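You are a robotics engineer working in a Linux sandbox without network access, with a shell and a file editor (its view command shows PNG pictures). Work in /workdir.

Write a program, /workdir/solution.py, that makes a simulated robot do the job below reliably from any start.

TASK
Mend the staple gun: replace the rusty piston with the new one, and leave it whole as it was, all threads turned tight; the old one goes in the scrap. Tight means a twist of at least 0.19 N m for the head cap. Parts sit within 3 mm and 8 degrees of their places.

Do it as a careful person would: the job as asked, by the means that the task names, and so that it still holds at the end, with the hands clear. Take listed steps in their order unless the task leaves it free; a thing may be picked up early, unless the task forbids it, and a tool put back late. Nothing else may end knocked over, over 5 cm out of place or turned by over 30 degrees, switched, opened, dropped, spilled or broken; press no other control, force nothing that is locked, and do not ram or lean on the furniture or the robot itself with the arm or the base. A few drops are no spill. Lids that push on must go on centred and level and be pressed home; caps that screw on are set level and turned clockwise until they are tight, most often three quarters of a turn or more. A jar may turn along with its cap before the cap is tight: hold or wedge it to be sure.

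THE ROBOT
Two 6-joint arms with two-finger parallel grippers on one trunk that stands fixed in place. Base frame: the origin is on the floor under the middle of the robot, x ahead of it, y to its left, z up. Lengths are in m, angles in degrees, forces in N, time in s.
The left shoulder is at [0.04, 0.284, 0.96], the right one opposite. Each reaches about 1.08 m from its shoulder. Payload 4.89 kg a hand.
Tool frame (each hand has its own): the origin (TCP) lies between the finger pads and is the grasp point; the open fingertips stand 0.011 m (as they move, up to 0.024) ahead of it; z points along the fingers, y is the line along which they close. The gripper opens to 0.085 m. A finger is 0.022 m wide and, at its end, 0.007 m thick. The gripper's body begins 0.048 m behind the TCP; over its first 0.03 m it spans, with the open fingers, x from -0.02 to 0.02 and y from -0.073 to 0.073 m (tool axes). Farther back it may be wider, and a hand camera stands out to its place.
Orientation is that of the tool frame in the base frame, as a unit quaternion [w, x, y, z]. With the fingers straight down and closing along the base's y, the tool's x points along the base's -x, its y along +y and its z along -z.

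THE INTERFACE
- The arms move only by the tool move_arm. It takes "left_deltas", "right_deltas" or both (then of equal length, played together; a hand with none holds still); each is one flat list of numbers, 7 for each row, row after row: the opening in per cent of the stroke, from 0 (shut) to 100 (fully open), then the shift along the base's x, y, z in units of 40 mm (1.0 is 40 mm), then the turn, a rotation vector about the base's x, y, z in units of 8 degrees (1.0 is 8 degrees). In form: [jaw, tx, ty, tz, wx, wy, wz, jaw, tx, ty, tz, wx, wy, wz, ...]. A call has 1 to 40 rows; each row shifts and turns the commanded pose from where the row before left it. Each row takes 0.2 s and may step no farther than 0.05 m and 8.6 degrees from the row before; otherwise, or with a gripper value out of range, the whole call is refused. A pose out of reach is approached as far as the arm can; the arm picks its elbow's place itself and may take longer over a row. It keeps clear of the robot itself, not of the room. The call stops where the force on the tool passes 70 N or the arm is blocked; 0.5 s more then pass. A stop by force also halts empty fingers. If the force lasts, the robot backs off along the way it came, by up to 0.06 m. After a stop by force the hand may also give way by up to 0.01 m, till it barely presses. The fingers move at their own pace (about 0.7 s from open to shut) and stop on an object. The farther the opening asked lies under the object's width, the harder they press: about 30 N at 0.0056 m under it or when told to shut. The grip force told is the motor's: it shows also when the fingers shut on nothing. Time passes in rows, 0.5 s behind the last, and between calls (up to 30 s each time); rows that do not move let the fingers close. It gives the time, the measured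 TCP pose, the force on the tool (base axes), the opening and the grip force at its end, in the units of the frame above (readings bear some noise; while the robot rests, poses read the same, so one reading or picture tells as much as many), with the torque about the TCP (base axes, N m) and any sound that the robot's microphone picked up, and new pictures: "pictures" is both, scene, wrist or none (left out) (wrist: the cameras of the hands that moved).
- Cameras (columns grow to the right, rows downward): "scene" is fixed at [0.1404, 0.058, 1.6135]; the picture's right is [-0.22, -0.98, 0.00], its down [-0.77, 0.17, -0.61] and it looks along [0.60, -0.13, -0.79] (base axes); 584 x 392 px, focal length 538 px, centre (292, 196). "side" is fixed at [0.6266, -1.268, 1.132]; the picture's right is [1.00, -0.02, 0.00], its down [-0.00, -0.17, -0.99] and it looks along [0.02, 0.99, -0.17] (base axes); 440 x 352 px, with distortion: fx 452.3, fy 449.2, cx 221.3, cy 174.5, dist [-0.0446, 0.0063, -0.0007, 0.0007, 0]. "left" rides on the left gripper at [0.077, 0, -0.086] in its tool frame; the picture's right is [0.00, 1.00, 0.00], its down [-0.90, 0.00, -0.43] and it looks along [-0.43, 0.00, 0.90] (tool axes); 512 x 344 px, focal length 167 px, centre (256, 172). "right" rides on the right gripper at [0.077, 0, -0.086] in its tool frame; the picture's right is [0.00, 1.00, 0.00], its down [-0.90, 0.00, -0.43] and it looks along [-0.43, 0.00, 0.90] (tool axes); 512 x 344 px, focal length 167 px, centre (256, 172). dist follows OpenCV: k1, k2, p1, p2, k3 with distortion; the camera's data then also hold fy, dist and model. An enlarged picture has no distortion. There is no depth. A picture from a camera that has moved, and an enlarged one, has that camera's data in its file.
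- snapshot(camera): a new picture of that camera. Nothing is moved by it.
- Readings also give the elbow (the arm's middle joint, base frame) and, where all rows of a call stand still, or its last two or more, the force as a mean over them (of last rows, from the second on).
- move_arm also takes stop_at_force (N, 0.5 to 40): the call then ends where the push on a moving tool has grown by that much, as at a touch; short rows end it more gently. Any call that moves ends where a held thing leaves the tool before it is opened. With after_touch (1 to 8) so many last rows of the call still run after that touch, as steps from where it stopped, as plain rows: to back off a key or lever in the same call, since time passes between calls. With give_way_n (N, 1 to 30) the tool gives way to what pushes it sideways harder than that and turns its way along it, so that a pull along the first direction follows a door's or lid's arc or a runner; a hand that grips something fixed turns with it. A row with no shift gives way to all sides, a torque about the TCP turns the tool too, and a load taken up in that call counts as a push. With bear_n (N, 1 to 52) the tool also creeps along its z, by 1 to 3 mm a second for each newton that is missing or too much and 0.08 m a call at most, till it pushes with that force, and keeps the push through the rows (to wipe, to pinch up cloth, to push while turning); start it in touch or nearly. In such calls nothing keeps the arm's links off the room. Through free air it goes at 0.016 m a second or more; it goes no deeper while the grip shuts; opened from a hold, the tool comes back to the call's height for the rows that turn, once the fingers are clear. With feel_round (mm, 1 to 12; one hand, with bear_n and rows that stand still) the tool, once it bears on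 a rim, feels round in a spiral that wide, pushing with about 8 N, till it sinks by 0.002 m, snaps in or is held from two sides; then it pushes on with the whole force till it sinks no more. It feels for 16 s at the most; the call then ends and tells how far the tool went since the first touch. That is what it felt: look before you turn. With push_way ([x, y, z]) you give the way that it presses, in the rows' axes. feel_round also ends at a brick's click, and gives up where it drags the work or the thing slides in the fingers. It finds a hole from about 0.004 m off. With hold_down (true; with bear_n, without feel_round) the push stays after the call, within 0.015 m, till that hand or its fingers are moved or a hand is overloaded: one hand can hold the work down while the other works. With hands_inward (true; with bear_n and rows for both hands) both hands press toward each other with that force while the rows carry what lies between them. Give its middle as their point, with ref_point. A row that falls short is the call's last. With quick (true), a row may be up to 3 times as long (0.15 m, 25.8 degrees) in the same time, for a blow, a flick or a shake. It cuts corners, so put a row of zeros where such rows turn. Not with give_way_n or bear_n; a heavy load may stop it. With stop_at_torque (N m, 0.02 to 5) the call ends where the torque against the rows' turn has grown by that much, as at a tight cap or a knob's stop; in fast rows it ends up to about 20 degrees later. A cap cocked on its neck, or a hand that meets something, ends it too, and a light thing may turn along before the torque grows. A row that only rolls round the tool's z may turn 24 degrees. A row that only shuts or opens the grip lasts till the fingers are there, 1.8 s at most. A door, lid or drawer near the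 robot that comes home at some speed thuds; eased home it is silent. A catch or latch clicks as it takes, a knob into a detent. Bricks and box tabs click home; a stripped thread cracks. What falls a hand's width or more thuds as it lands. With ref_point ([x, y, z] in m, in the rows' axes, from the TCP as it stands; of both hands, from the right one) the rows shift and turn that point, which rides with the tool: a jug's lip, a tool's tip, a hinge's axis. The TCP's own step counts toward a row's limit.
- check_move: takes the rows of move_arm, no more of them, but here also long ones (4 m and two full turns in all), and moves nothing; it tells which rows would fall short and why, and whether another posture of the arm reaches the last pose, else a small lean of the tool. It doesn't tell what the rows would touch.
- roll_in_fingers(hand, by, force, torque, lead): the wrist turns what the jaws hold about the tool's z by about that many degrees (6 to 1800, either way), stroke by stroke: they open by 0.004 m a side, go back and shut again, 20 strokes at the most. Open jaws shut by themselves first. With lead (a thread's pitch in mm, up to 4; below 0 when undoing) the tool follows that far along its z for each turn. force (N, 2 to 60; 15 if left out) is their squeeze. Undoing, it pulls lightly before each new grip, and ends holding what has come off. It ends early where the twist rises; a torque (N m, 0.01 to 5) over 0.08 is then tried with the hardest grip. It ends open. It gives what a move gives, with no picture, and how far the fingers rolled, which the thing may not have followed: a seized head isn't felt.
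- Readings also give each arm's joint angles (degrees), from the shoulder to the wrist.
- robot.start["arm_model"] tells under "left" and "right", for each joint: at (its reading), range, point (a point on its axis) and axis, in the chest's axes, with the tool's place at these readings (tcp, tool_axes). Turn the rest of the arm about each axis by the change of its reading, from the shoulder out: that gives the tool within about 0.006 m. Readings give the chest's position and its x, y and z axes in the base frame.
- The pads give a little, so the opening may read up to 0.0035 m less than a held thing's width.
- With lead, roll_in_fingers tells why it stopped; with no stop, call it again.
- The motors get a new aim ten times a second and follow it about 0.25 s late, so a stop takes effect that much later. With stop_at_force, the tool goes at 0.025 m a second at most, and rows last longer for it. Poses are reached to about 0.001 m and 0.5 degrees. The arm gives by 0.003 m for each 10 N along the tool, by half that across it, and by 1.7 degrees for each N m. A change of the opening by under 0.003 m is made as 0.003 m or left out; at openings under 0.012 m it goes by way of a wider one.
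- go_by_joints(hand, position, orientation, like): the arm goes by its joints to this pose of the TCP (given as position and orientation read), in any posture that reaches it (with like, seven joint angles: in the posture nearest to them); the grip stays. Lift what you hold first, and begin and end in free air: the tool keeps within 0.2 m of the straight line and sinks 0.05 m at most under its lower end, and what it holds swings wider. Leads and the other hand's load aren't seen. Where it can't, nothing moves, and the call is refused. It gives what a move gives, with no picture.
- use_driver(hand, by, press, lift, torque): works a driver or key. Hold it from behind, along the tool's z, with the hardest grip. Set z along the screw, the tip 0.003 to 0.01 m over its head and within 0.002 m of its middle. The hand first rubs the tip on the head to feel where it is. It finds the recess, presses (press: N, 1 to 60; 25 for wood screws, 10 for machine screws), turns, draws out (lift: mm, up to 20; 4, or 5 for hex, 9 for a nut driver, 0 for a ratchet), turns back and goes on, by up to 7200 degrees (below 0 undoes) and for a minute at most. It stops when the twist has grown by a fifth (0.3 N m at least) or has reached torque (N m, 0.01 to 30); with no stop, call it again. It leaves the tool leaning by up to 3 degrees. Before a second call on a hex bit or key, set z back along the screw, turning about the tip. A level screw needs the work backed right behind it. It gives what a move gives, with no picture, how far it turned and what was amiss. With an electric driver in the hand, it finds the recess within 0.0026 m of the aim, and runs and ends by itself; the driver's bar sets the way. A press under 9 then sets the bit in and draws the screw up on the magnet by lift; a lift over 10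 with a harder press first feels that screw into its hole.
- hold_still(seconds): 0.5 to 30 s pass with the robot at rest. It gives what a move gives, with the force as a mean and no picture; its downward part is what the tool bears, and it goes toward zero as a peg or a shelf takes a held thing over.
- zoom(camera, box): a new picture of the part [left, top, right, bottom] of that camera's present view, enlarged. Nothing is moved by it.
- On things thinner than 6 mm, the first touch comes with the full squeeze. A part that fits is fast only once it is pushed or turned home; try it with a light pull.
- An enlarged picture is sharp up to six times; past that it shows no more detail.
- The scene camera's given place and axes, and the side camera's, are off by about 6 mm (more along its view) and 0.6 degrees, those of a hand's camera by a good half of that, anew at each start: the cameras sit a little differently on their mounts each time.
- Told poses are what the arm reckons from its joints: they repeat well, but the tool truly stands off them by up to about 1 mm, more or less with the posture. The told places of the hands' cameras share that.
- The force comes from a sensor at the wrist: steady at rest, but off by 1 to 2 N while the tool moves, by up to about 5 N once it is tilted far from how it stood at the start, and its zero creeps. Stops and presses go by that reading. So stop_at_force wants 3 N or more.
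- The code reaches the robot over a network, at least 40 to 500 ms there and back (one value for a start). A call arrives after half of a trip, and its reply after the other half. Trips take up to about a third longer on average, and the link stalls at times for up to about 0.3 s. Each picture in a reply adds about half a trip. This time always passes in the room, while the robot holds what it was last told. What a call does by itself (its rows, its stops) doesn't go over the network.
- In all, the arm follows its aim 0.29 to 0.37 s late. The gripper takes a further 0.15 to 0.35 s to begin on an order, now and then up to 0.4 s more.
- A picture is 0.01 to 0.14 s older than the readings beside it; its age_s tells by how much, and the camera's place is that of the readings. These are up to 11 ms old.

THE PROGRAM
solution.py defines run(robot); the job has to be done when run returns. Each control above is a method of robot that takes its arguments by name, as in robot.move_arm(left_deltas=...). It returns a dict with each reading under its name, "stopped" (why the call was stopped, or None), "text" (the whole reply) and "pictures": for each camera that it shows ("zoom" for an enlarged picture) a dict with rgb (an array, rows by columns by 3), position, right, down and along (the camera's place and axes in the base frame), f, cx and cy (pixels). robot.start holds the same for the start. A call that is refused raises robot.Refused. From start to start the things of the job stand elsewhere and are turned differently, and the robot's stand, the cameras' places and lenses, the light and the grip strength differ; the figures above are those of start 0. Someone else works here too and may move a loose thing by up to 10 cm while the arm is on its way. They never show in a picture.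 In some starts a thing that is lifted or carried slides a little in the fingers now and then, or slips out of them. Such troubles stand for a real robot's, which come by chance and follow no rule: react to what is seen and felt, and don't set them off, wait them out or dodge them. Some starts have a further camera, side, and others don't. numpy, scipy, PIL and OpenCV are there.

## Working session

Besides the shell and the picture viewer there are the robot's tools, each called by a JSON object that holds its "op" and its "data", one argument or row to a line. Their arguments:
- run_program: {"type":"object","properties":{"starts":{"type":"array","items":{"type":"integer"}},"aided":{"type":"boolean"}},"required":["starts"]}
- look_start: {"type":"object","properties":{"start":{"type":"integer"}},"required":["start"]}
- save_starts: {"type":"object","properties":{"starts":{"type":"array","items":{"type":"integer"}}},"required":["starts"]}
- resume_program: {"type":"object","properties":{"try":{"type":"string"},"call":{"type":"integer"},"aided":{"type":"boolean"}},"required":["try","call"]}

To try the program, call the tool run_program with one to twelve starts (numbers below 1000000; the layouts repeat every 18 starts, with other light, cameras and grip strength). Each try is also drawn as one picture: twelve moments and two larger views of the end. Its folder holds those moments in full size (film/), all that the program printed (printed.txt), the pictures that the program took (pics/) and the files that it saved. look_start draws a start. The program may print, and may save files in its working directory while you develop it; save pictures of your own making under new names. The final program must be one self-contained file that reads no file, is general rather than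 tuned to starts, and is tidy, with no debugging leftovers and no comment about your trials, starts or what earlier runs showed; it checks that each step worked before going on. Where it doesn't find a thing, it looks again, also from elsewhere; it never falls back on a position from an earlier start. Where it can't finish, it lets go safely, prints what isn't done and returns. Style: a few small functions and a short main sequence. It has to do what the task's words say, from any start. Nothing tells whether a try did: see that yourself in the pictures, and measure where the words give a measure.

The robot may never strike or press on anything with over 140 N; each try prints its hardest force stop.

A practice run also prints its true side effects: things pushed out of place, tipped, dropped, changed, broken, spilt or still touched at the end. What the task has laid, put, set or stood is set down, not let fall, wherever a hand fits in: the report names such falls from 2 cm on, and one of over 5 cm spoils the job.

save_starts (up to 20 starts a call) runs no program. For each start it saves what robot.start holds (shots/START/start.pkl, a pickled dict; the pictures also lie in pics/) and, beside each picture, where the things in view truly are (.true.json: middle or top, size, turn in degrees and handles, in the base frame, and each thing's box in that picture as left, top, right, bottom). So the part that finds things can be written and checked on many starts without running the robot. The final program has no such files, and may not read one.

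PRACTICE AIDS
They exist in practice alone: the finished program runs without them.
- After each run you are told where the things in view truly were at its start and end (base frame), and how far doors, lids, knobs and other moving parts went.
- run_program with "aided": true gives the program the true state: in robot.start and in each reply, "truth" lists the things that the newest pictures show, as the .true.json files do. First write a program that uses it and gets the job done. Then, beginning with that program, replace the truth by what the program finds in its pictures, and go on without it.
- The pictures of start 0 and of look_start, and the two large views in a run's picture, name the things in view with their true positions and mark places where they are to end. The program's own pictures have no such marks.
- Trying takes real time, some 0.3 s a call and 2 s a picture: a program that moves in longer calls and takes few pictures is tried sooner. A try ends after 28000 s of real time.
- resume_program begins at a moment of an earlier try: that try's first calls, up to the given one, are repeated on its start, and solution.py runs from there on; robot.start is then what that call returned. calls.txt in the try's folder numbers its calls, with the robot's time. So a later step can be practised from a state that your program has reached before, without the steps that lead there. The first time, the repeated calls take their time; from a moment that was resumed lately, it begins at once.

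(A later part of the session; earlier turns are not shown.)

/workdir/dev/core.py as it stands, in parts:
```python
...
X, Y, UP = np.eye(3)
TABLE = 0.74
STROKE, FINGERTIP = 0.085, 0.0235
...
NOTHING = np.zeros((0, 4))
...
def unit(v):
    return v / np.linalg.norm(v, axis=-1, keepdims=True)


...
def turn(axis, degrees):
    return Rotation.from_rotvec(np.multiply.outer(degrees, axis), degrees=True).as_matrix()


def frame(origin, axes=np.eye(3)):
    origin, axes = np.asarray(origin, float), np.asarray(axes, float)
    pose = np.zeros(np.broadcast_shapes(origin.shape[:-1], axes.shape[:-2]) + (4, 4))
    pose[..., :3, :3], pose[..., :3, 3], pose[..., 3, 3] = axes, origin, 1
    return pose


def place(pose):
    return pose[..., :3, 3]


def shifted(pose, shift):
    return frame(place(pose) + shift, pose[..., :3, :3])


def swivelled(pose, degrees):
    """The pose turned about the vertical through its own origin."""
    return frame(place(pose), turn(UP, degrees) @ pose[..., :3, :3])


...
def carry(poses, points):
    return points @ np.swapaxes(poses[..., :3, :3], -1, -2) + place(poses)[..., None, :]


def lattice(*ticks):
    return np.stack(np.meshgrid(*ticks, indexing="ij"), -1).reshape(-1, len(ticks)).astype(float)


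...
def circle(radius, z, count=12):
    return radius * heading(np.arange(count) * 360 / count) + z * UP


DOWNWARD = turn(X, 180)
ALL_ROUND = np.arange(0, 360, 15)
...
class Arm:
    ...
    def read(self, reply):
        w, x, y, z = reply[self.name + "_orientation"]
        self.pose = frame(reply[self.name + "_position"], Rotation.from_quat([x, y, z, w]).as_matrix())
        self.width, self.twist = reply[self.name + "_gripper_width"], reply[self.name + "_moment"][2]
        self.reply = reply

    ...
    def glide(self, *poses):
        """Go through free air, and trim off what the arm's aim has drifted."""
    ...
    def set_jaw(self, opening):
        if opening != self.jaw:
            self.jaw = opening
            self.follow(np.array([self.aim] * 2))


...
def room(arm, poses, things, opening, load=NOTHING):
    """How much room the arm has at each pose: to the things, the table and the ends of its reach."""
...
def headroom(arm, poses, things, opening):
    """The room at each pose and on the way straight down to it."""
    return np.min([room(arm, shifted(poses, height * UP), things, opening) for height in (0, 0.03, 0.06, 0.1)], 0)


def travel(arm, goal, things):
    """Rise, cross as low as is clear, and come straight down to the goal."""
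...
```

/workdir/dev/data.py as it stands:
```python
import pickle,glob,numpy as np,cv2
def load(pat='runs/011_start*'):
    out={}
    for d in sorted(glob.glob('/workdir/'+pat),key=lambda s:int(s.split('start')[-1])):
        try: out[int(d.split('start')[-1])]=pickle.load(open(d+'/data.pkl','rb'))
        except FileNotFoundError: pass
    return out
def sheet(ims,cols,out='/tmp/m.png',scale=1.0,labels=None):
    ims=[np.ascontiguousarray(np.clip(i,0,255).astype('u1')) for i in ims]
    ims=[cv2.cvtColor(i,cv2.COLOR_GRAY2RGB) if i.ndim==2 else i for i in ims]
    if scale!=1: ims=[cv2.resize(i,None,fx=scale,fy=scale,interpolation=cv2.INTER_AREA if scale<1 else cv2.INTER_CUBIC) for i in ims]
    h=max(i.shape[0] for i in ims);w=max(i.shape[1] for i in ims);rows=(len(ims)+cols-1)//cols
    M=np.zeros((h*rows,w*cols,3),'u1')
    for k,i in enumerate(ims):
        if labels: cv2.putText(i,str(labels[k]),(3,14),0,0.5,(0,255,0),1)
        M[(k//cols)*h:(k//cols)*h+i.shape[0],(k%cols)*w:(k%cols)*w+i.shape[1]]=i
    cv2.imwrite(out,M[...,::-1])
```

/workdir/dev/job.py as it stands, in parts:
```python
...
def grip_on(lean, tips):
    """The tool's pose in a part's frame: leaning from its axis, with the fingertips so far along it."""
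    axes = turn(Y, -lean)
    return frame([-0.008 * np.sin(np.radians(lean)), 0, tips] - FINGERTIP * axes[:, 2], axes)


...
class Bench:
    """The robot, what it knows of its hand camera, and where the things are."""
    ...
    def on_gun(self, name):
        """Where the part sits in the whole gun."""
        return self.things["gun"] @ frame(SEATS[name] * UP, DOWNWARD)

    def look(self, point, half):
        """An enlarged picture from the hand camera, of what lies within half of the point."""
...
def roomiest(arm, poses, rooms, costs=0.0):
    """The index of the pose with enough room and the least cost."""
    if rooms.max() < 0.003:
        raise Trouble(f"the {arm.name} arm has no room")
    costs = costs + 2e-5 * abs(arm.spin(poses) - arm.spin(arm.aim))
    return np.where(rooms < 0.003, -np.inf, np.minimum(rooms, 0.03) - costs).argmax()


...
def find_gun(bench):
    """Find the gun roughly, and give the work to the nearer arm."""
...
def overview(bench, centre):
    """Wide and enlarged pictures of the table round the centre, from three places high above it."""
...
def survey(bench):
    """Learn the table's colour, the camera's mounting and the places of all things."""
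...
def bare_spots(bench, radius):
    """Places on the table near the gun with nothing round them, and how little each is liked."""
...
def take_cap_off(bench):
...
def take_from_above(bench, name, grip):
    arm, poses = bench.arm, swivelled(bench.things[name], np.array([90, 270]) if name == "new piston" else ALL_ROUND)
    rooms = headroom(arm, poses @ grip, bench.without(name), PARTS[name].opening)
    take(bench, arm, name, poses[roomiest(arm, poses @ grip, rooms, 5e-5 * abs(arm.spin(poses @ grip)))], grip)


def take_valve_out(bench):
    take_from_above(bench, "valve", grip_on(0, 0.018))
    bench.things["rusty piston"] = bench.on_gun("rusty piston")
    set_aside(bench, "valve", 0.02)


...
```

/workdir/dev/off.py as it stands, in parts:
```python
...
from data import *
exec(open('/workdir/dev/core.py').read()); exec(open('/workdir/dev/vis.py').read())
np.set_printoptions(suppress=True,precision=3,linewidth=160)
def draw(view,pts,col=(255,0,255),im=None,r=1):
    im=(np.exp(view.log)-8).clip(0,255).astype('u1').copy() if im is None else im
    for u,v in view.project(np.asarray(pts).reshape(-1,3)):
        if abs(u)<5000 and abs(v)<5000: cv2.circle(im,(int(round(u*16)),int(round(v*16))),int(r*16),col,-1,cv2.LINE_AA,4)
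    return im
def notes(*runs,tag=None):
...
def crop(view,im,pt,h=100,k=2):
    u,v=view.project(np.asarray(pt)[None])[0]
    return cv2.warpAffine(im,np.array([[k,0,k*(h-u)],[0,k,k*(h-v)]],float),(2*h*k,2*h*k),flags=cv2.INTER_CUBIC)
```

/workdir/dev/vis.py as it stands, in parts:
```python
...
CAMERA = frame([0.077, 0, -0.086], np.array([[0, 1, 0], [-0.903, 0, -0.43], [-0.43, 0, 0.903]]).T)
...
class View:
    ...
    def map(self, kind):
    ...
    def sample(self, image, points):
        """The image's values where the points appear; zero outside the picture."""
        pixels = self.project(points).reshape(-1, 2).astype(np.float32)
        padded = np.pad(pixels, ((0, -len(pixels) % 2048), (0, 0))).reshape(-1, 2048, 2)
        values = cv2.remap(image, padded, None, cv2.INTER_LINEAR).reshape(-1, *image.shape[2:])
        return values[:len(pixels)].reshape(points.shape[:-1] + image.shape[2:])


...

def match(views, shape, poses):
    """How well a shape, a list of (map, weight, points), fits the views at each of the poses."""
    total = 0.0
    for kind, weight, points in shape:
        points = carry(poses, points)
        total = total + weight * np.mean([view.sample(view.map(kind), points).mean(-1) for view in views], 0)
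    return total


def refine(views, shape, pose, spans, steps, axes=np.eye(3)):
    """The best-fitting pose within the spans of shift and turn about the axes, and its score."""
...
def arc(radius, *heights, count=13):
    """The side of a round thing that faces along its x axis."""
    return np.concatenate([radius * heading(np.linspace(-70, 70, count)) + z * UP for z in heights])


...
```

View /tmp/m.png

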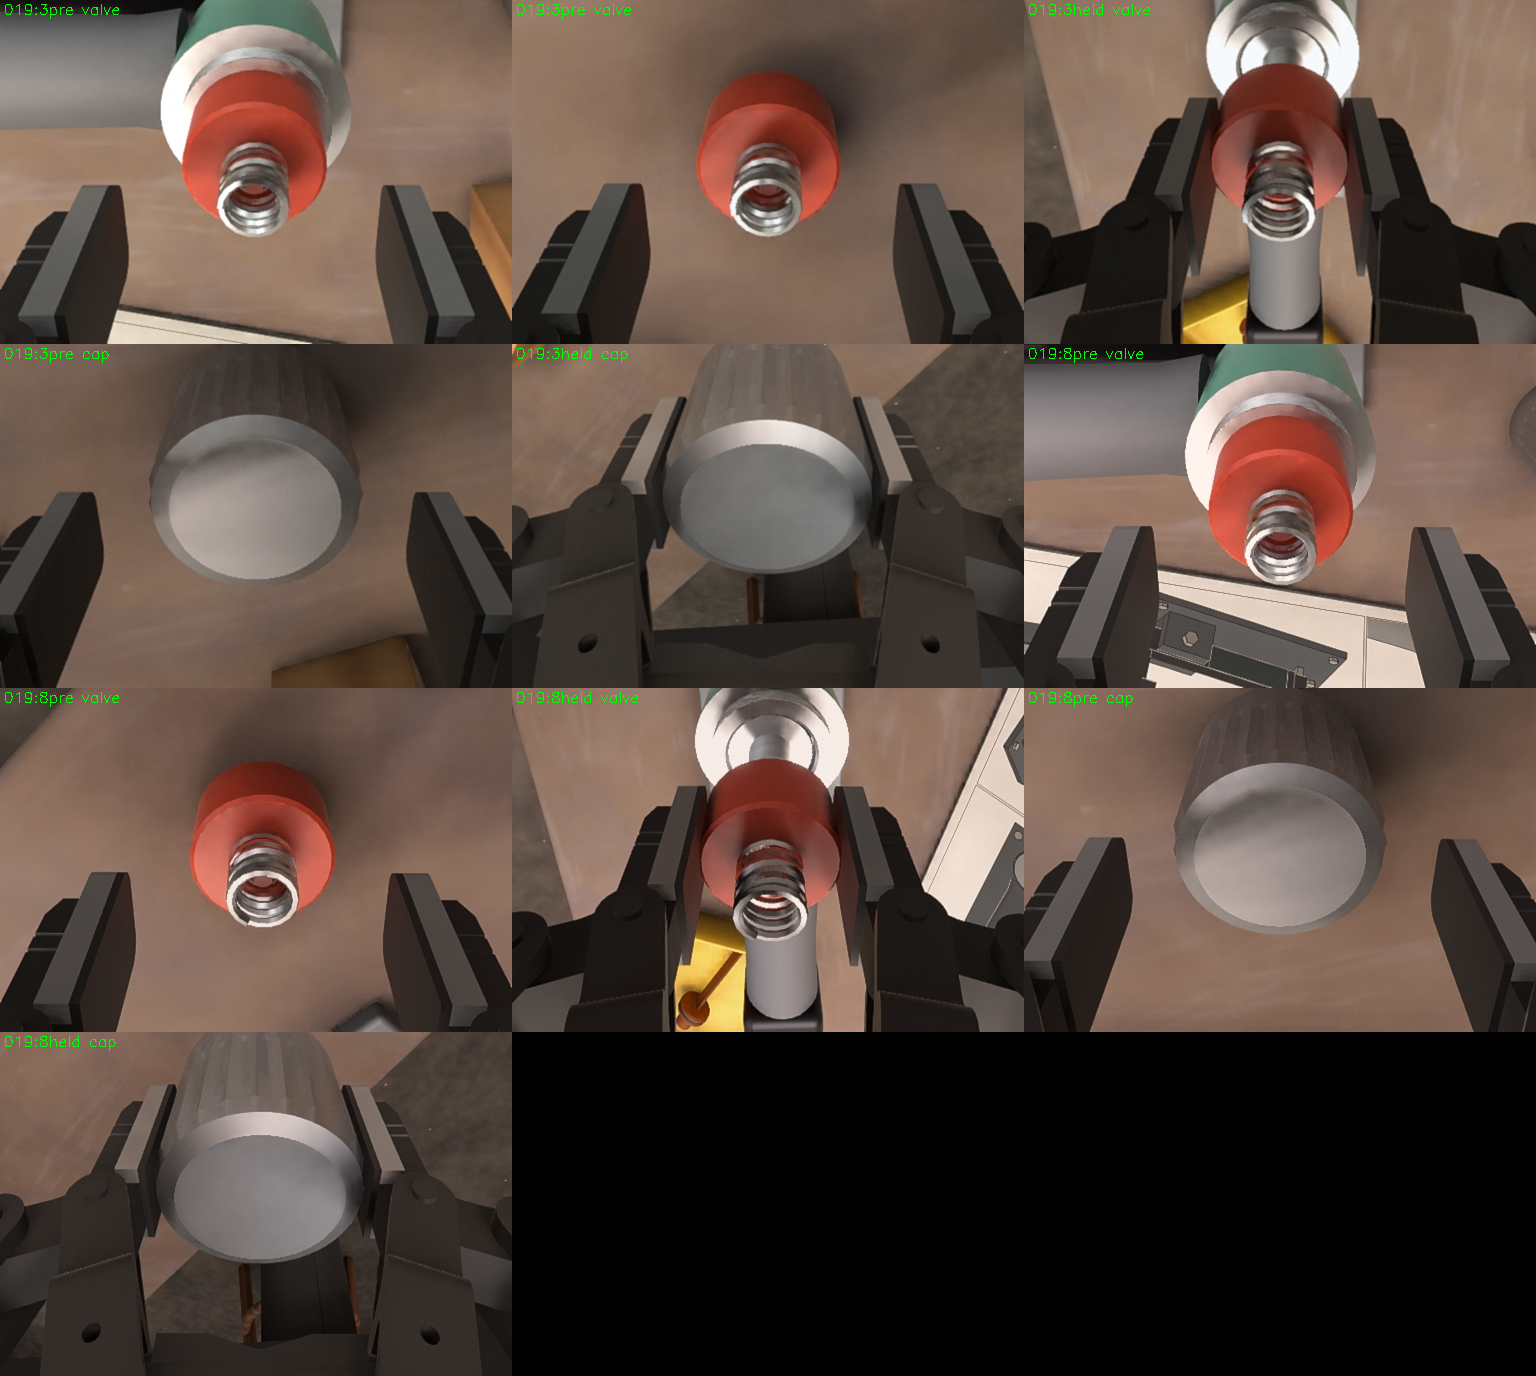

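```bash
cd /workdir && cp -r dev dev_v1 && python3 - <<'E'
s=open('dev/vis.py').read()
s=s.replace('''def match(views, shape, poses):
    """How well a shape, a list of (map, weight, points), fits the views at each of the poses."""
    total = 0.0
    for kind, weight, points in shape:
        points = carry(poses, points)
        total = total + weight * np.mean([view.sample(view.map(kind), points).mean(-1) for view in views], 0)
    return total
''','''def fixed(poses, eye):
    return poses


def facing(poses, eye):
    """Round things, turned about their axis till their x axis faces the eye."""
    across = unit(np.cross(poses[..., :3, 2], eye - place(poses)))
    return frame(place(poses), np.stack([np.cross(across, poses[..., :3, 2]), across, poses[..., :3, 2]], -1))


def mirrored(poses, eye):
    """Flat things, mirrored till their x and y axes are on the side of the eye."""
    sides = np.sign(np.einsum("...i,...ij", eye - place(poses), poses[..., :3, :3]))
    return frame(place(poses), poses[..., :3, :3] * np.where([True, True, False], sides, 1)[..., None, :])


# A shape is a list of cues: points that should, or by a negative weight should not, fall on a map.
Cue = namedtuple("Cue", "kind weight points fold", defaults=[fixed])


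def match(views, shape, poses):
    """How well the shape fits the views at each of the poses."""
    total = 0.0
    for view in views:
        folded = {fold: fold(poses, place(view.camera)) for fold in {cue.fold for cue in shape}}
        for kind, weight, points, fold in shape:
            total = total + weight * view.sample(view.map(kind), carry(folded[fold], points)).mean(-1)
    return total / len(views)
''')
import re
head,tail=s.split('GUN = [',1)
tail=re.sub(r'(?<![A-Za-z])\("(\w+)", ',r'Cue("\1", ',tail)
s=head+'GUN = ['+tail
open('dev/vis.py','w').write(s)
E
cat > /tmp/b.py <<'E'
exec(open('/workdir/dev/off.py').read())
def seg(a,b,n): return np.linspace(a,b,n)
A,B,L=0.004,0.00115,0.078
def blade(z0):
  return [Cue("edge",0.25,np.r_[seg((A,-B,z0),(A,-B,L),14),seg((-A,B,z0),(-A,B,L),14)],mirrored),
       Cue("edge",0.25,np.r_[seg((-A,B,L),(A,B,L),12),seg((A,B,L),(A,-B,L),4)],mirrored),
       Cue("edge",-0.1,np.r_[seg((A,-B,L+.003),(A,-B,L+.008),4),seg((-A,B,L+.003),(-A,B,L+.008),4)],mirrored)]
DISC=[Cue("blue",0.3,arc(0.0137,0.0),facing),Cue("edge",0.15,arc(0.0131,0.004,-0.004,count=21),facing),Cue("edge",0.15,circle(0.0056,-0.02,24))]
tag=sys.argv[1]
N=notes('019*',tag=[tag]);ims=[]
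for n in N:
    v=n['view'];T=n['tool'];p=n['pose']
    if tag!='held leaning': p=p@frame([0,0,0],turn(UP,90))
    ax=T[:3,:3]
    t0=time.time()
    p1,s1=refine([v],DISC,p,[.004,.002,.004,0,0,0],[.0008,.0005,.0008,1,1,1],ax)
    ax2=np.stack([np.cross(ax[:,1],p[:3,2]),ax[:,1],p[:3,2]],1)
    sh=DISC+blade(0.045 if tag!='held leaning' else 0.02)
    p2,s2=refine([v],sh,p1,[0,0,0,2.5,10,30],[1,1,1,.35,.7,10],ax2)
    p3,s3=refine([v],sh,p2,[.0005,.0005,.0005,.3,.5,3],[.0005,.0005,.0005,.3,.5,3],ax2)
    tr=n['truth']['new piston'];c=carry(p3,np.array([[0,0,0.029]]))[0]
    yaw=np.degrees(np.arctan2(p3[1,0],p3[0,0]));yaw0=np.degrees(np.arctan2(p[1,0],p[0,0]))
    print(n['run'],'%.2f %.2f %.2f'%(s1,s2,s3),'dc',(c-tr['centre'])*1000,'tilt %.1f %d'%(np.degrees(np.arccos(-p3[2,2])),tr['tilt']),'yaw err %.1f (was %.1f)'%((yaw-tr['yaw']+45)%90-45,(yaw0-tr['yaw']+45)%90-45),'d',(place(p3)-place(p))@ax2*1000,'%.1fs'%(time.time()-t0))
    im=None
    for cue in sh:
        if cue.weight>0: im=draw(v,carry(cue.fold(p3,place(v.camera)),cue.points),im=im,r=.7)
    ims.append(im[:,150:362])
sheet(ims,7,labels=[n['run'] for n in N])
E
python3 /tmp/b.py 'held new piston';python3 /tmp/b.py 'lifted new piston';python3 /tmp/b.py 'held leaning'
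```

```text
019:3 0.52 0.85 0.86 dc [ 0.349 -0.315  1.342] tilt 0.8 0 yaw err -0.1 (was -10.9) d [1.017 0.649 0.356] 0.1s
019:5 0.53 0.86 0.86 dc [-1.195 -0.658 -1.122] tilt 0.7 1 yaw err 3.0 (was -11.1) d [ 0.02  -0.318  2.326] 0.1s
019:7 0.53 0.86 0.86 dc [0.793 0.724 1.113] tilt 0.7 0 yaw err -8.1 (was 0.3) d [-0.075  0.334  0.789] 0.1s
019:8 0.53 0.87 0.87 dc [-0.211  0.108  0.522] tilt 0.7 1 yaw err -0.5 (was -11.2) d [-0.141  0.082  0.68 ] 0.1s
019:9 0.51 0.84 0.84 dc [-0.573 -0.777 -0.613] tilt 0.5 0 yaw err -6.1 (was -1.4) d [-0.449 -0.3    2.517] 0.1s
019:10 0.52 0.84 0.84 dc [-0.508 -0.124  0.393] tilt 0.2 0 yaw err -5.3 (was 0.3) d [ 0.342 -0.2   -0.293] 0.1s
019:15 0.54 0.85 0.86 dc [-0.727  0.448  0.506] tilt 0.2 0 yaw err -2.7 (was -12.7) d [1.62  0.029 1.604] 0.1s
019:17 0.53 0.84 0.84 dc [-0.57  -0.124 -1.202] tilt 0.4 0 yaw err -18.3 (was -11.5) d [-0.416  0.247  1.203] 0.1s
019:3 0.52 0.80 0.81 dc [0.19  0.513 0.994] tilt 0.8 0 yaw err 2.0 (was -11.3) d [0.601 0.151 0.509] 0.1s
019:5 0.50 0.87 0.87 dc [-1.009 -0.621  0.216] tilt 0.5 0 yaw err 0.2 (was -11.5) d [0.275 0.049 1.385] 0.1s
019:7 0.54 0.87 0.89 dc [-0.278  0.647  1.528] tilt 0.9 0 yaw err 5.7 (was 0.1) d [ 0.353 -0.209  0.375] 0.1s
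019:8 0.53 0.88 0.88 dc [-0.114 -0.181  0.091] tilt 0.4 0 yaw err 3.2 (was -10.6) d [-0.309  0.291  0.913] 0.1s
019:9 0.51 0.85 0.86 dc [0.146 0.43  0.613] tilt 0.8 0 yaw err 8.1 (was -1.2) d [ 0.104 -0.024  2.09 ] 0.1s
019:10 0.51 0.85 0.86 dc [-0.706  0.38  -0.52 ] tilt 0.4 0 yaw err -4.9 (was 0.5) d [0.182 0.223 0.322] 0.1s
019:15 0.52 0.80 0.81 dc [-0.034  0.178  0.724] tilt 0.9 0 yaw err 3.6 (was -12.6) d [1.208 0.613 0.582] 0.1s
019:17 0.52 0.86 0.88 dc [-0.988 -0.604 -0.57 ] tilt 0.6 0 yaw err 2.9 (was -11.6) d [-0.621 -0.074  1.27 ] 0.1s
019:2 0.41 0.74 0.75 dc [-0.121 -1.026  0.117] tilt 3.4 1 yaw err 8.1 (was 1.2) d [-1.767 -0.126  1.739] 0.1s
019:3 0.42 0.77 0.77 dc [ 3.736 -3.702 -1.958] tilt 0.4 1 yaw err -12.3 (was -11.2) d [-5.936 -0.045  3.198] 0.1s
019:4 0.41 0.76 0.76 dc [ 2.23  -2.232  1.05 ] tilt 0.0 6 yaw err -0.1 (was 0.1) d [-1.956  0.175 -0.415] 0.1s
019:5 0.42 0.80 0.80 dc [-1.18  -1.696 -0.751] tilt 0.5 1 yaw err 3.1 (was -11.3) d [-1.631 -0.289  2.44 ] 0.1s
019:6 0.43 0.80 0.81 dc [ 3.76   2.733 -2.239] tilt 0.8 0 yaw err -0.1 (was -0.5) d [-4.448 -0.126  2.949] 0.1s
019:7 0.41 0.77 0.78 dc [ 0.34   0.814 -0.128] tilt 1.0 1 yaw err -0.0 (was 0.3) d [-2.898 -0.172  1.89 ] 0.1s
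019:8 0.42 0.73 0.74 dc [-1.644  1.283 -0.404] tilt 1.8 2 yaw err 1.3 (was -10.5) d [-4.377  0.911  2.509] 0.1s
019:9 0.42 0.76 0.76 dc [-1.928 -3.603 -1.876] tilt 1.0 1 yaw err -4.2 (was -1.3) d [-4.021 -0.307  1.72 ] 0.1s
019:10 0.42 0.79 0.79 dc [-0.895 -5.115 -2.097] tilt 0.4 0 yaw err 1.4 (was 0.3) d [-5.679  0.269  2.265] 0.1s
019:13 0.41 0.74 0.74 dc [-0.081 -3.953  0.82 ] tilt 4.1 7 yaw err 24.9 (was 12.2) d [-1.972  0.911  1.396] 0.1s
019:15 0.42 0.71 0.71 dc [-3.971  0.746 -2.26 ] tilt 2.3 2 yaw err 1.7 (was -12.4) d [-4.53   0.776  3.203] 0.1s
019:17 0.41 0.74 0.74 dc [ 3.926 -0.473 -2.073] tilt 1.6 1 yaw err 1.9 (was -11.6) d [-4.016 -0.087  3.243] 0.1s
```

```bash
cd /workdir && cat > /tmp/a.py <<'E'
exec(open('/workdir/dev/off.py').read())
ims=[];L=[]
for tag in ['lifted new piston','held new piston']:
  for n in notes('019*',tag=[tag]):
    v=n['view'];p=n['pose']
    ims.append(crop(v,n['picture']['rgb'],carry(p,np.array([[0,0,0.074]]))[0],32,3));L.append(n['run'])
sheet(ims,8,labels=L)
E
python3 /tmp/a.py
```

```text
(no output)
```

View /tmp/m.png

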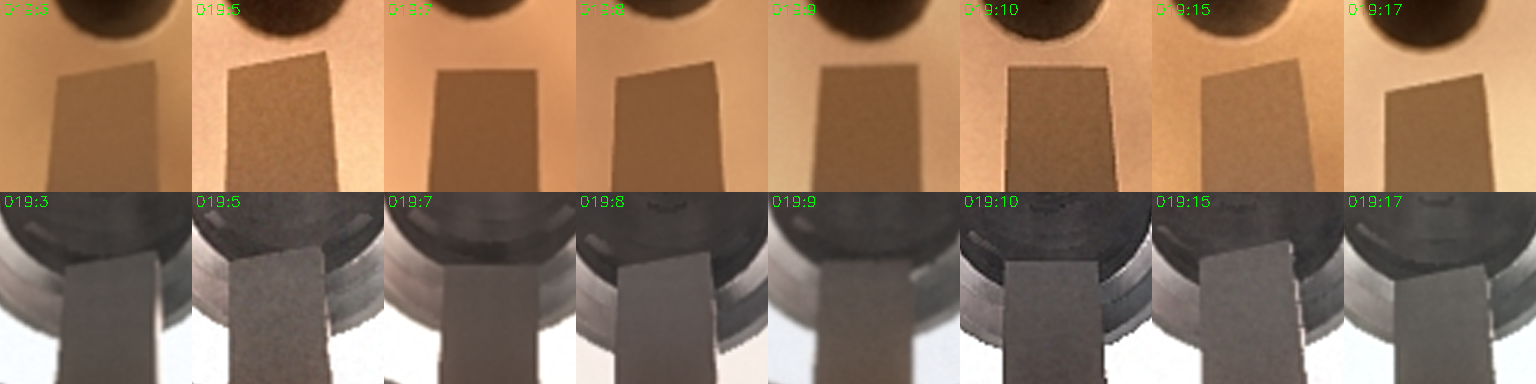

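```bash
cd /workdir && python3 - <<'E'
s=open('/tmp/b.py').read()
s=s.replace("    tr=n['truth']","""    TIP=[Cue("edge",1,seg((-.003,B,L),(.003,B,L),15),mirrored)]
    p3,s4=refine([v],TIP,p3,[0,0,.003,0,0,16],[1,1,.0003,1,1,2],p3[:3,:3])
    tr=n['truth']""")
open('/tmp/b.py','w').write(s)
E
python3 /tmp/b.py 'held new piston' | cut -d' ' -f1,12-;python3 /tmp/b.py 'lifted new piston'| grep -o '^[0-9:]*\|yaw err.*)' | paste - -
```

```text
019:3 0.8 0 yaw err -0.0 (was -10.9) d [1.02  0.646 0.126] 0.1s
019:5 1 yaw err 2.0 (was -11.1) d [ 0.018 -0.313  1.801] 0.2s
019:7 0 yaw err 0.6 (was 0.3) d [-0.074  0.33   0.399] 0.1s
019:8 0.7 1 yaw err -0.9 (was -11.2) d [-0.142  0.086  0.357] 0.1s
019:9 yaw err -1.4 (was -1.4) d [-0.448 -0.301  2.165] 0.1s
019:10 0 yaw err -0.1 (was 0.3) d [ 0.341 -0.195 -1.081] 0.1s
019:15 0.2 0 yaw err -0.4 (was -12.7) d [1.622 0.029 1.423] 0.1s
019:17 0 yaw err -1.3 (was -11.5) d [-0.414  0.252 -1.465] 0.1s
019:3	yaw err -0.3 (was -11.3)
019:5	yaw err -0.5 (was -11.5)
019:7	yaw err 0.3 (was 0.1)
019:8	yaw err -0.4 (was -10.6)
019:9	yaw err 1.8 (was -1.2)
019:10	yaw err 0.3 (was 0.5)
019:15	yaw err 0.1 (was -12.6)
019:17	yaw err -0.5 (was -11.6)
```

```bash
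cd /workdir && cat > dev/collect.py <<'E'


import pickle
def note(*a, **k): pass
def truth(bench, name):
    r = bench.robot.snapshot(camera="scene")
    for cam in ("scene", bench.arm.name):
        for t in bench.robot.snapshot(camera=cam)["truth"]:
            if t["name"] == name: return t

def tip_over(bench, name, height, lean, rng):
    arm = bench.arm
    spots, costs = bare_spots(bench, 0.07)
    spot = spots[np.argsort(costs)[rng.integers(20)]]
    poses = swivelled(frame(spot + height * UP, turn(Y, lean) @ DOWNWARD), ALL_ROUND)
    rooms = headroom(arm, poses, bench.things, 0.07)
    travel(arm, poses[roomiest(arm, poses, rooms)], bench.things)
    arm.load = NOTHING
    arm.set_jaw(STROKE)
    arm.glide(shifted(arm.aim, 0.1 * UP))
    bench.things[name] = frame(spot + 0.05 * UP, DOWNWARD)

def run(robot):
    bench = Bench(robot); data = {}
    rng = np.random.default_rng(int(abs(robot.start["left_position"][0]) * 1e4))
    pics = []
    zoom = robot.zoom
    class R:
        start = robot.start
        def __getattr__(self, n):
            if n != "zoom": return getattr(robot, n)
            def call(**k):
                r = zoom(**k); pics.append(r["pictures"]["zoom"]); return r
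            return call
    bench.robot = R()
    try:
        find_gun(bench); centre = place(bench.things["gun"]).copy(); survey(bench); arm = bench.arm
        data["before"] = pics[:6]
        global set_aside
        set_aside = lambda bench, name, h: tip_over(bench, name, rng.uniform(0.06, 0.14), rng.uniform(35, 60), rng)
        take_cap_off(bench); take_valve_out(bench)
        take_from_above(bench, "rusty piston", grip_on(0, -0.0085)) 
        tip_over(bench, "rusty piston", rng.uniform(0.12, 0.16), 30, rng)
        for n in ("cap", "valve", "rusty piston"): bench.things.pop(n)
        del pics[:]
        overview(bench, centre); data["after"] = pics[:]
        data["close"] = {}
        for name in ("head cap", "head valve", "valve spring", "rusty piston", "gun"):
            t = truth(bench, name) if name != "gun" else dict(centre=place(bench.on_gun("valve")), yaw=0, tilt=0)
            if not t or t["centre"][2] < 0.7: print(name, "gone"); continue
            print(name, np.round(t["centre"], 2), t["tilt"], end="; ")
            del pics[:]; point = np.array(t["centre"], float)
            for off in (np.zeros(3), *circle(0.11, 0, 3)):
                poses = frame(np.r_[point[:2], TABLE] + off + lattice(0, 0, [0.16, 0.2, 0.24, 0.28, 0.32, 0.36]), DOWNWARD)
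                poses = swivelled(poses[:, None], ALL_ROUND).reshape(-1, 4, 4) @ frame(-place(CAMERA)[0] * X)
                rooms = room(arm, poses, bench.things, arm.jaw, arm.load)
                try: travel(arm, poses[roomiest(arm, poses, rooms, 0.1 * place(poses)[:, 2])], bench.things)
                except Trouble: continue
                bench.look(point, 0.06)
            data["close"][name] = (t, pics[:])
    except Trouble as e:
        print("trouble", e)
    data.update(mount=bench.mount, tint=bench.tint, things=bench.things)
    pickle.dump(data, open("data.pkl", "wb"))
E
cat dev/core.py dev/vis.py dev/job.py dev/collect.py > solution.py
```

```text
(no output)
```

{"op": "run_program", "data": {
  "starts": [18,19,21,23,25,26,27,28,33,35],
  "aided": true
}}

```text
start 18: the program ran to its end; ended at 199 s after 124 calls; force stops 0; side effects: none; picture: runs/020_start18/film.png
truly, at the start (base frame, m): new piston middle [0.561, -0.024, 0.75], turned 20.0 degrees; head cap middle [0.649, -0.001, 0.907], turned -45.0 degrees; scrap top [0.807, -0.267, 0.744], turned -44.0 degrees; piston holder middle [0.491, 0.096, 0.779], turned -39.0 degrees
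truly, at the end (base frame, m): new piston middle [0.561, -0.024, 0.75], turned 20.0 degrees; head valve middle [0.433, 0.264, 0.753], turned -7.0 degrees; valve spring middle [0.503, 0.299, 0.748], turned 179.0 degrees; head cap middle [0.591, 0.142, 0.766], turned -104.0 degrees; rusty piston middle [0.552, 0.255, 0.75], turned -52.0 degrees; scrap top [0.807, -0.267, 0.744], turned -44.0 degrees; piston holder middle [0.491, 0.096, 0.779], turned -39.0 degrees; leaflet middle [0.829, 0.131, 0.873], turned -62.0 degrees; scrap tray middle [0.807, -0.267, 0.755], turned -44.0 degrees
head cap [0.59 0.14 0.77] 90; head valve [0.43 0.26 0.75] 0; valve spring [0.5  0.3  0.75] 90; rusty piston [0.55 0.26 0.75] 83; gun [ 0.65 -0.    0.91] 0;

start 19: the program crashed; ended at 134 s after 64 calls; force stops 0; side effects: wgun worn is still touched; picture: runs/020_start19/film.png
truly, at the start (base frame, m): new piston middle [0.433, -0.258, 0.75], turned -35.0 degrees; head cap middle [0.508, -0.36, 0.907], turned -90.0 degrees; scrap top [0.537, -0.747, 0.744], turned -62.0 degrees; piston holder middle [0.626, -0.207, 0.779], turned -76.0 degrees
truly, at the end (base frame, m): new piston middle [0.433, -0.258, 0.75], turned -35.0 degrees; head valve middle [0.612, -0.079, 0.757], turned -135.0 degrees; valve spring middle [0.598, -0.065, 0.75], turned -140.0 degrees; head cap middle [0.48, -0.088, 0.766], turned 73.0 degrees; rusty piston middle [0.508, -0.36, 0.855], turned -90.0 degrees; scrap top [0.537, -0.747, 0.744], turned -62.0 degrees; piston holder middle [0.626, -0.207, 0.779], turned -76.0 degrees; leaflet middle [0.797, -0.402, 0.873], turned -87.0 degrees; scrap tray middle [0.537, -0.747, 0.755], turned -62.0 degrees
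Traceback (most recent call last):
  File "solution.py", line 908, in run
    tip_over(bench, "rusty piston", rng.uniform(0.12, 0.16), 30, rng)
    ~~~~~~~~^^^^^^^^^^^^^^^^^^^^^^^^^^^^^^^^^^^^^^^^^^^^^^^^^^^^^^^^^
  File "solution.py", line 879, in tip_over
    spot = spots[np.argsort(costs)[rng.integers(20)]]
                 ~~~~~~~~~~~~~~~~~^^^^^^^^^^^^^^^^^^
IndexError: index 14 is out of bounds for axis 0 with size 7

start 21: the program ran to its end; ended at 185 s after 125 calls; force stops 0; side effects: none; picture: runs/020_start21/film.png
truly, at the start (base frame, m): new piston middle [0.742, 0.083, 0.75], turned -171.0 degrees; head cap middle [0.649, -0.001, 0.907], turned -45.0 degrees; scrap top [0.887, -0.27, 0.744], turned -12.0 degrees; piston holder middle [0.641, 0.2, 0.779], turned -37.0 degrees
truly, at the end (base frame, m): new piston middle [0.742, 0.083, 0.75], turned -171.0 degrees; head valve middle [0.455, 0.262, 0.753], turned -11.0 degrees; head cap middle [0.504, 0.108, 0.766], turned 89.0 degrees; rusty piston middle [0.581, 0.091, 0.75], turned -65.0 degrees; scrap top [0.887, -0.27, 0.744], turned -12.0 degrees; piston holder middle [0.641, 0.2, 0.779], turned -37.0 degrees; leaflet middle [0.86, 0.248, 0.873], turned -58.0 degrees; scrap tray middle [0.887, -0.27, 0.755], turned -12.0 degrees
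head cap [0.5  0.11 0.77] 90; head valve [0.46 0.26 0.75] 0; valve spring [0.48 0.29 0.75] 180; rusty piston [0.58 0.09 0.75] 83; gun [ 0.65 -0.    0.91] 0;

start 23: the program crashed; ended at 138 s after 65 calls; force stops 0; side effects: wgun worn is still touched; picture: runs/020_start23/film.png
truly, at the start (base frame, m): new piston middle [0.454, 0.097, 0.75], turned 42.0 degrees; head cap middle [0.649, -0.001, 0.907], turned -45.0 degrees; scrap top [0.867, -0.255, 0.744], turned -43.0 degrees; piston holder middle [0.484, 0.128, 0.779], turned -15.0 degrees
truly, at the end (base frame, m): new piston middle [0.454, 0.097, 0.75], turned 42.0 degrees; head valve middle [0.422, 0.293, 0.757], turned -12.0 degrees; valve spring middle [0.416, 0.275, 0.75], turned 2.0 degrees; head cap middle [0.531, 0.267, 0.766], turned 15.0 degrees; rusty piston middle [0.649, -0.002, 0.855], turned -45.0 degrees; scrap top [0.867, -0.255, 0.744], turned -43.0 degrees; leaflet middle [0.834, 0.058, 0.873], turned -40.0 degrees; piston holder middle [0.484, 0.128, 0.779], turned -15.0 degrees; scrap tray middle [0.867, -0.255, 0.755], turned -43.0 degrees
Traceback (most recent call last):
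  File "solution.py", line 908, in run
    tip_over(bench, "rusty piston", rng.uniform(0.12, 0.16), 30, rng)
    ~~~~~~~~^^^^^^^^^^^^^^^^^^^^^^^^^^^^^^^^^^^^^^^^^^^^^^^^^^^^^^^^^
  File "solution.py", line 879, in tip_over
    spot = spots[np.argsort(costs)[rng.integers(20)]]
                 ~~~~~~~~~~~~~~~~~^^^^^^^^^^^^^^^^^^
IndexError: index 6 is out of bounds for axis 0 with size 6

start 25: the program ran to its end; ended at 188 s after 124 calls; force stops 0; side effects: none; picture: runs/020_start25/film.png
truly, at the start (base frame, m): new piston middle [0.508, 0.193, 0.75], turned -20.0 degrees; head cap middle [0.408, 0.19, 0.907], turned -90.0 degrees; scrap top [0.419, -0.198, 0.744], turned -65.0 degrees; leaflet middle [0.734, 0.148, 0.873], turned -99.0 degrees; scrap tray middle [0.419, -0.198, 0.755], turned -65.0 degrees
truly, at the end (base frame, m): new piston middle [0.508, 0.193, 0.75], turned -20.0 degrees; head valve middle [0.589, 0.384, 0.753], turned -59.0 degrees; valve spring middle [0.589, 0.384, 0.768], turned -59.0 degrees; head cap middle [0.439, 0.378, 0.766], turned 29.0 degrees; rusty piston middle [0.545, 0.079, 0.75], turned -149.0 degrees; scrap top [0.419, -0.198, 0.744], turned -65.0 degrees; piston holder middle [0.302, 0.246, 0.779], turned -89.0 degrees; scrap tray middle [0.419, -0.198, 0.755], turned -65.0 degrees; leaflet middle [0.734, 0.148, 0.873], turned -99.0 degrees; brown swatch middle [0.373, -0.58, 0.756], turned -90.0 degrees
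head cap [0.44 0.38 0.77] 90; head valve [0.59 0.38 0.75] 0; valve spring [0.59 0.38 0.77] 0; rusty piston [0.55 0.08 0.75] 83; gun [0.41 0.19 0.91] 0;

start 26: the program ran to its end; ended at 234 s after 122 calls; force stops 0; side effects: none; picture: runs/020_start26/film.png
truly, at the start (base frame, m): new piston middle [0.719, -0.133, 0.75], turned 165.0 degrees; head cap middle [0.72, -0.001, 0.907], turned -45.0 degrees; scrap top [0.89, -0.257, 0.744], turned -68.0 degrees; piston holder middle [0.53, 0.075, 0.779], turned -73.0 degrees
truly, at the end (base frame, m): new piston middle [0.719, -0.133, 0.75], turned 165.0 degrees; head cap middle [0.647, 0.104, 0.766], turned -44.0 degrees; scrap top [0.89, -0.257, 0.744], turned -68.0 degrees; piston holder middle [0.53, 0.075, 0.779], turned -73.0 degrees; scrap tray middle [0.89, -0.257, 0.755], turned -68.0 degrees; leaflet middle [0.941, 0.112, 0.873], turned -59.0 degrees
head cap [0.65 0.1  0.77] 90; head valve [0.55 0.28 0.75] 0; valve spring [0.61 0.29 0.75] 180; rusty piston [0.65 0.23 0.75] 83; gun [ 0.72 -0.    0.91] 0;

start 27: the program crashed; ended at 141 s after 64 calls; force stops 0; side effects: wgun worn is still touched; picture: runs/020_start27/film.png
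truly, at the start (base frame, m): new piston middle [0.384, -0.182, 0.75], turned 146.0 degrees; head cap middle [0.458, -0.41, 0.907], turned -90.0 degrees; scrap top [0.48, -0.796, 0.744], turned -62.0 degrees
truly, at the end (base frame, m): new piston middle [0.384, -0.182, 0.75], turned 146.0 degrees; head valve middle [0.356, -0.693, 0.757], turned -75.0 degrees; valve spring middle [0.338, -0.697, 0.75], turned -75.0 degrees; head cap middle [0.507, -0.122, 0.766], turned -45.0 degrees; rusty piston middle [0.458, -0.411, 0.855], turned -90.0 degrees; scrap top [0.48, -0.796, 0.744], turned -62.0 degrees; piston holder middle [0.481, -0.308, 0.779], turned -98.0 degrees; leaflet middle [0.639, -0.42, 0.873], turned -88.0 degrees; scrap tray middle [0.48, -0.796, 0.755], turned -62.0 degrees
Traceback (most recent call last):
  File "solution.py", line 908, in run
    tip_over(bench, "rusty piston", rng.uniform(0.12, 0.16), 30, rng)
    ~~~~~~~~^^^^^^^^^^^^^^^^^^^^^^^^^^^^^^^^^^^^^^^^^^^^^^^^^^^^^^^^^
  File "solution.py", line 879, in tip_over
    spot = spots[np.argsort(costs)[rng.integers(20)]]
                 ~~~~~~~~~~~~~~~~~^^^^^^^^^^^^^^^^^^
IndexError: index 1 is out of bounds for axis 0 with size 0

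start 28: the program crashed; ended at 131 s after 64 calls; force stops 0; side effects: wgun worn is still touched; picture: runs/020_start28/film.png
truly, at the start (base frame, m): new piston middle [0.473, -0.208, 0.75], turned -102.0 degrees; head cap middle [0.508, -0.36, 0.907], turned -90.0 degrees; scrap top [0.458, -0.695, 0.744], turned -66.0 degrees
truly, at the end (base frame, m): new piston middle [0.473, -0.208, 0.75], turned -102.0 degrees; head valve middle [0.668, -0.645, 0.757], turned -73.0 degrees; valve spring middle [0.649, -0.651, 0.75], turned -68.0 degrees; head cap middle [0.5, -0.115, 0.766], turned -77.0 degrees; rusty piston middle [0.508, -0.36, 0.855], turned -90.0 degrees; scrap top [0.458, -0.695, 0.744], turned -66.0 degrees; piston holder middle [0.412, -0.282, 0.779], turned -77.0 degrees; leaflet middle [0.75, -0.329, 0.873], turned -71.0 degrees; scrap tray middle [0.458, -0.695, 0.755], turned -66.0 degrees
Traceback (most recent call last):
  File "solution.py", line 908, in run
    tip_over(bench, "rusty piston", rng.uniform(0.12, 0.16), 30, rng)
    ~~~~~~~~^^^^^^^^^^^^^^^^^^^^^^^^^^^^^^^^^^^^^^^^^^^^^^^^^^^^^^^^^
  File "solution.py", line 879, in tip_over
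    spot = spots[np.argsort(costs)[rng.integers(20)]]
                 ~~~~~~~~~~~~~~~~~^^^^^^^^^^^^^^^^^^
IndexError: index 15 is out of bounds for axis 0 with size 6

start 33: the program ran to its end; ended at 193 s after 124 calls; force stops 0; side effects: none; picture: runs/020_start33/film.png
truly, at the start (base frame, m): new piston middle [0.5, 0.078, 0.75], turned 69.0 degrees; head cap middle [0.649, -0.001, 0.907], turned -45.0 degrees; scrap top [0.91, -0.157, 0.744], turned -54.0 degrees; piston holder middle [0.504, 0.12, 0.779], turned -7.0 degrees
truly, at the end (base frame, m): new piston middle [0.5, 0.078, 0.75], turned 69.0 degrees; valve spring middle [0.413, 0.266, 0.748], turned -45.0 degrees; head cap middle [0.662, 0.172, 0.765], turned 64.0 degrees; rusty piston middle [0.813, -0.299, 0.75], turned -90.0 degrees; scrap top [0.91, -0.157, 0.744], turned -54.0 degrees; scrap tray middle [0.91, -0.157, 0.755], turned -54.0 degrees; piston holder middle [0.504, 0.12, 0.779], turned -7.0 degrees; leaflet middle [0.935, 0.089, 0.873], turned -45.0 degrees
head cap [0.66 0.17 0.76] 180; head valve [0.44 0.28 0.75] 0; valve spring [0.41 0.27 0.75] 180; rusty piston [ 0.81 -0.3   0.75] 83; gun [ 0.65 -0.    0.91] 0;

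start 35: the program ran to its end; ended at 236 s after 125 calls; force stops 0; side effects: none; picture: runs/020_start35/film.png
truly, at the start (base frame, m): new piston middle [0.332, -0.291, 0.75], turned -62.0 degrees; head cap middle [0.408, -0.41, 0.907], turned -90.0 degrees; scrap top [0.397, -0.71, 0.744], turned -94.0 degrees; piston holder middle [0.514, -0.289, 0.779], turned -78.0 degrees
truly, at the end (base frame, m): new piston middle [0.332, -0.291, 0.75], turned -62.0 degrees; head cap middle [0.444, -0.136, 0.765], turned 47.0 degrees; rusty piston middle [0.673, -0.221, 0.75], turned -85.0 degrees; scrap top [0.397, -0.71, 0.744], turned -94.0 degrees; scrap tray middle [0.397, -0.71, 0.755], turned -94.0 degrees; piston holder middle [0.514, -0.289, 0.779], turned -78.0 degrees; leaflet middle [0.723, -0.596, 0.873], turned -72.0 degrees
head cap [ 0.44 -0.14  0.76] 0; head valve [ 0.32 -0.19  0.76] 90; valve spring [ 0.31 -0.18  0.75] 135; rusty piston [ 0.67 -0.22  0.75] 82; gun [ 0.41 -0.41  0.91] 0;
```

```bash
cd /workdir && cat > /tmp/a.py <<'E'
exec(open('/workdir/dev/off.py').read())
D=load('runs/020_start*')
ims=[];L=[]
for s,name in [(18,'head cap'),(26,'head cap'),(33,'head cap'),(35,'head valve'),(18,'valve spring'),(21,'valve spring'),(35,'rusty piston')]:
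    t,P=D[s]['close'][name]
    for p in P: ims.append(p['rgb'][:,60:-60]);L.append(f"{s} {t['tilt']} f{p['f']:.0f}")
    for _ in range(4-len(P)): ims.append(ims[-1]*0);L.append('')
sheet(ims,7,labels=L,scale=0.62) if 0 else None
order=[j*4+i for i in range(4) for j in range(7)]
sheet([ims[k] for k in order],7,labels=[L[k] for k in order],scale=0.66)
E
python3 /tmp/a.py
```

```text
(no output)
```

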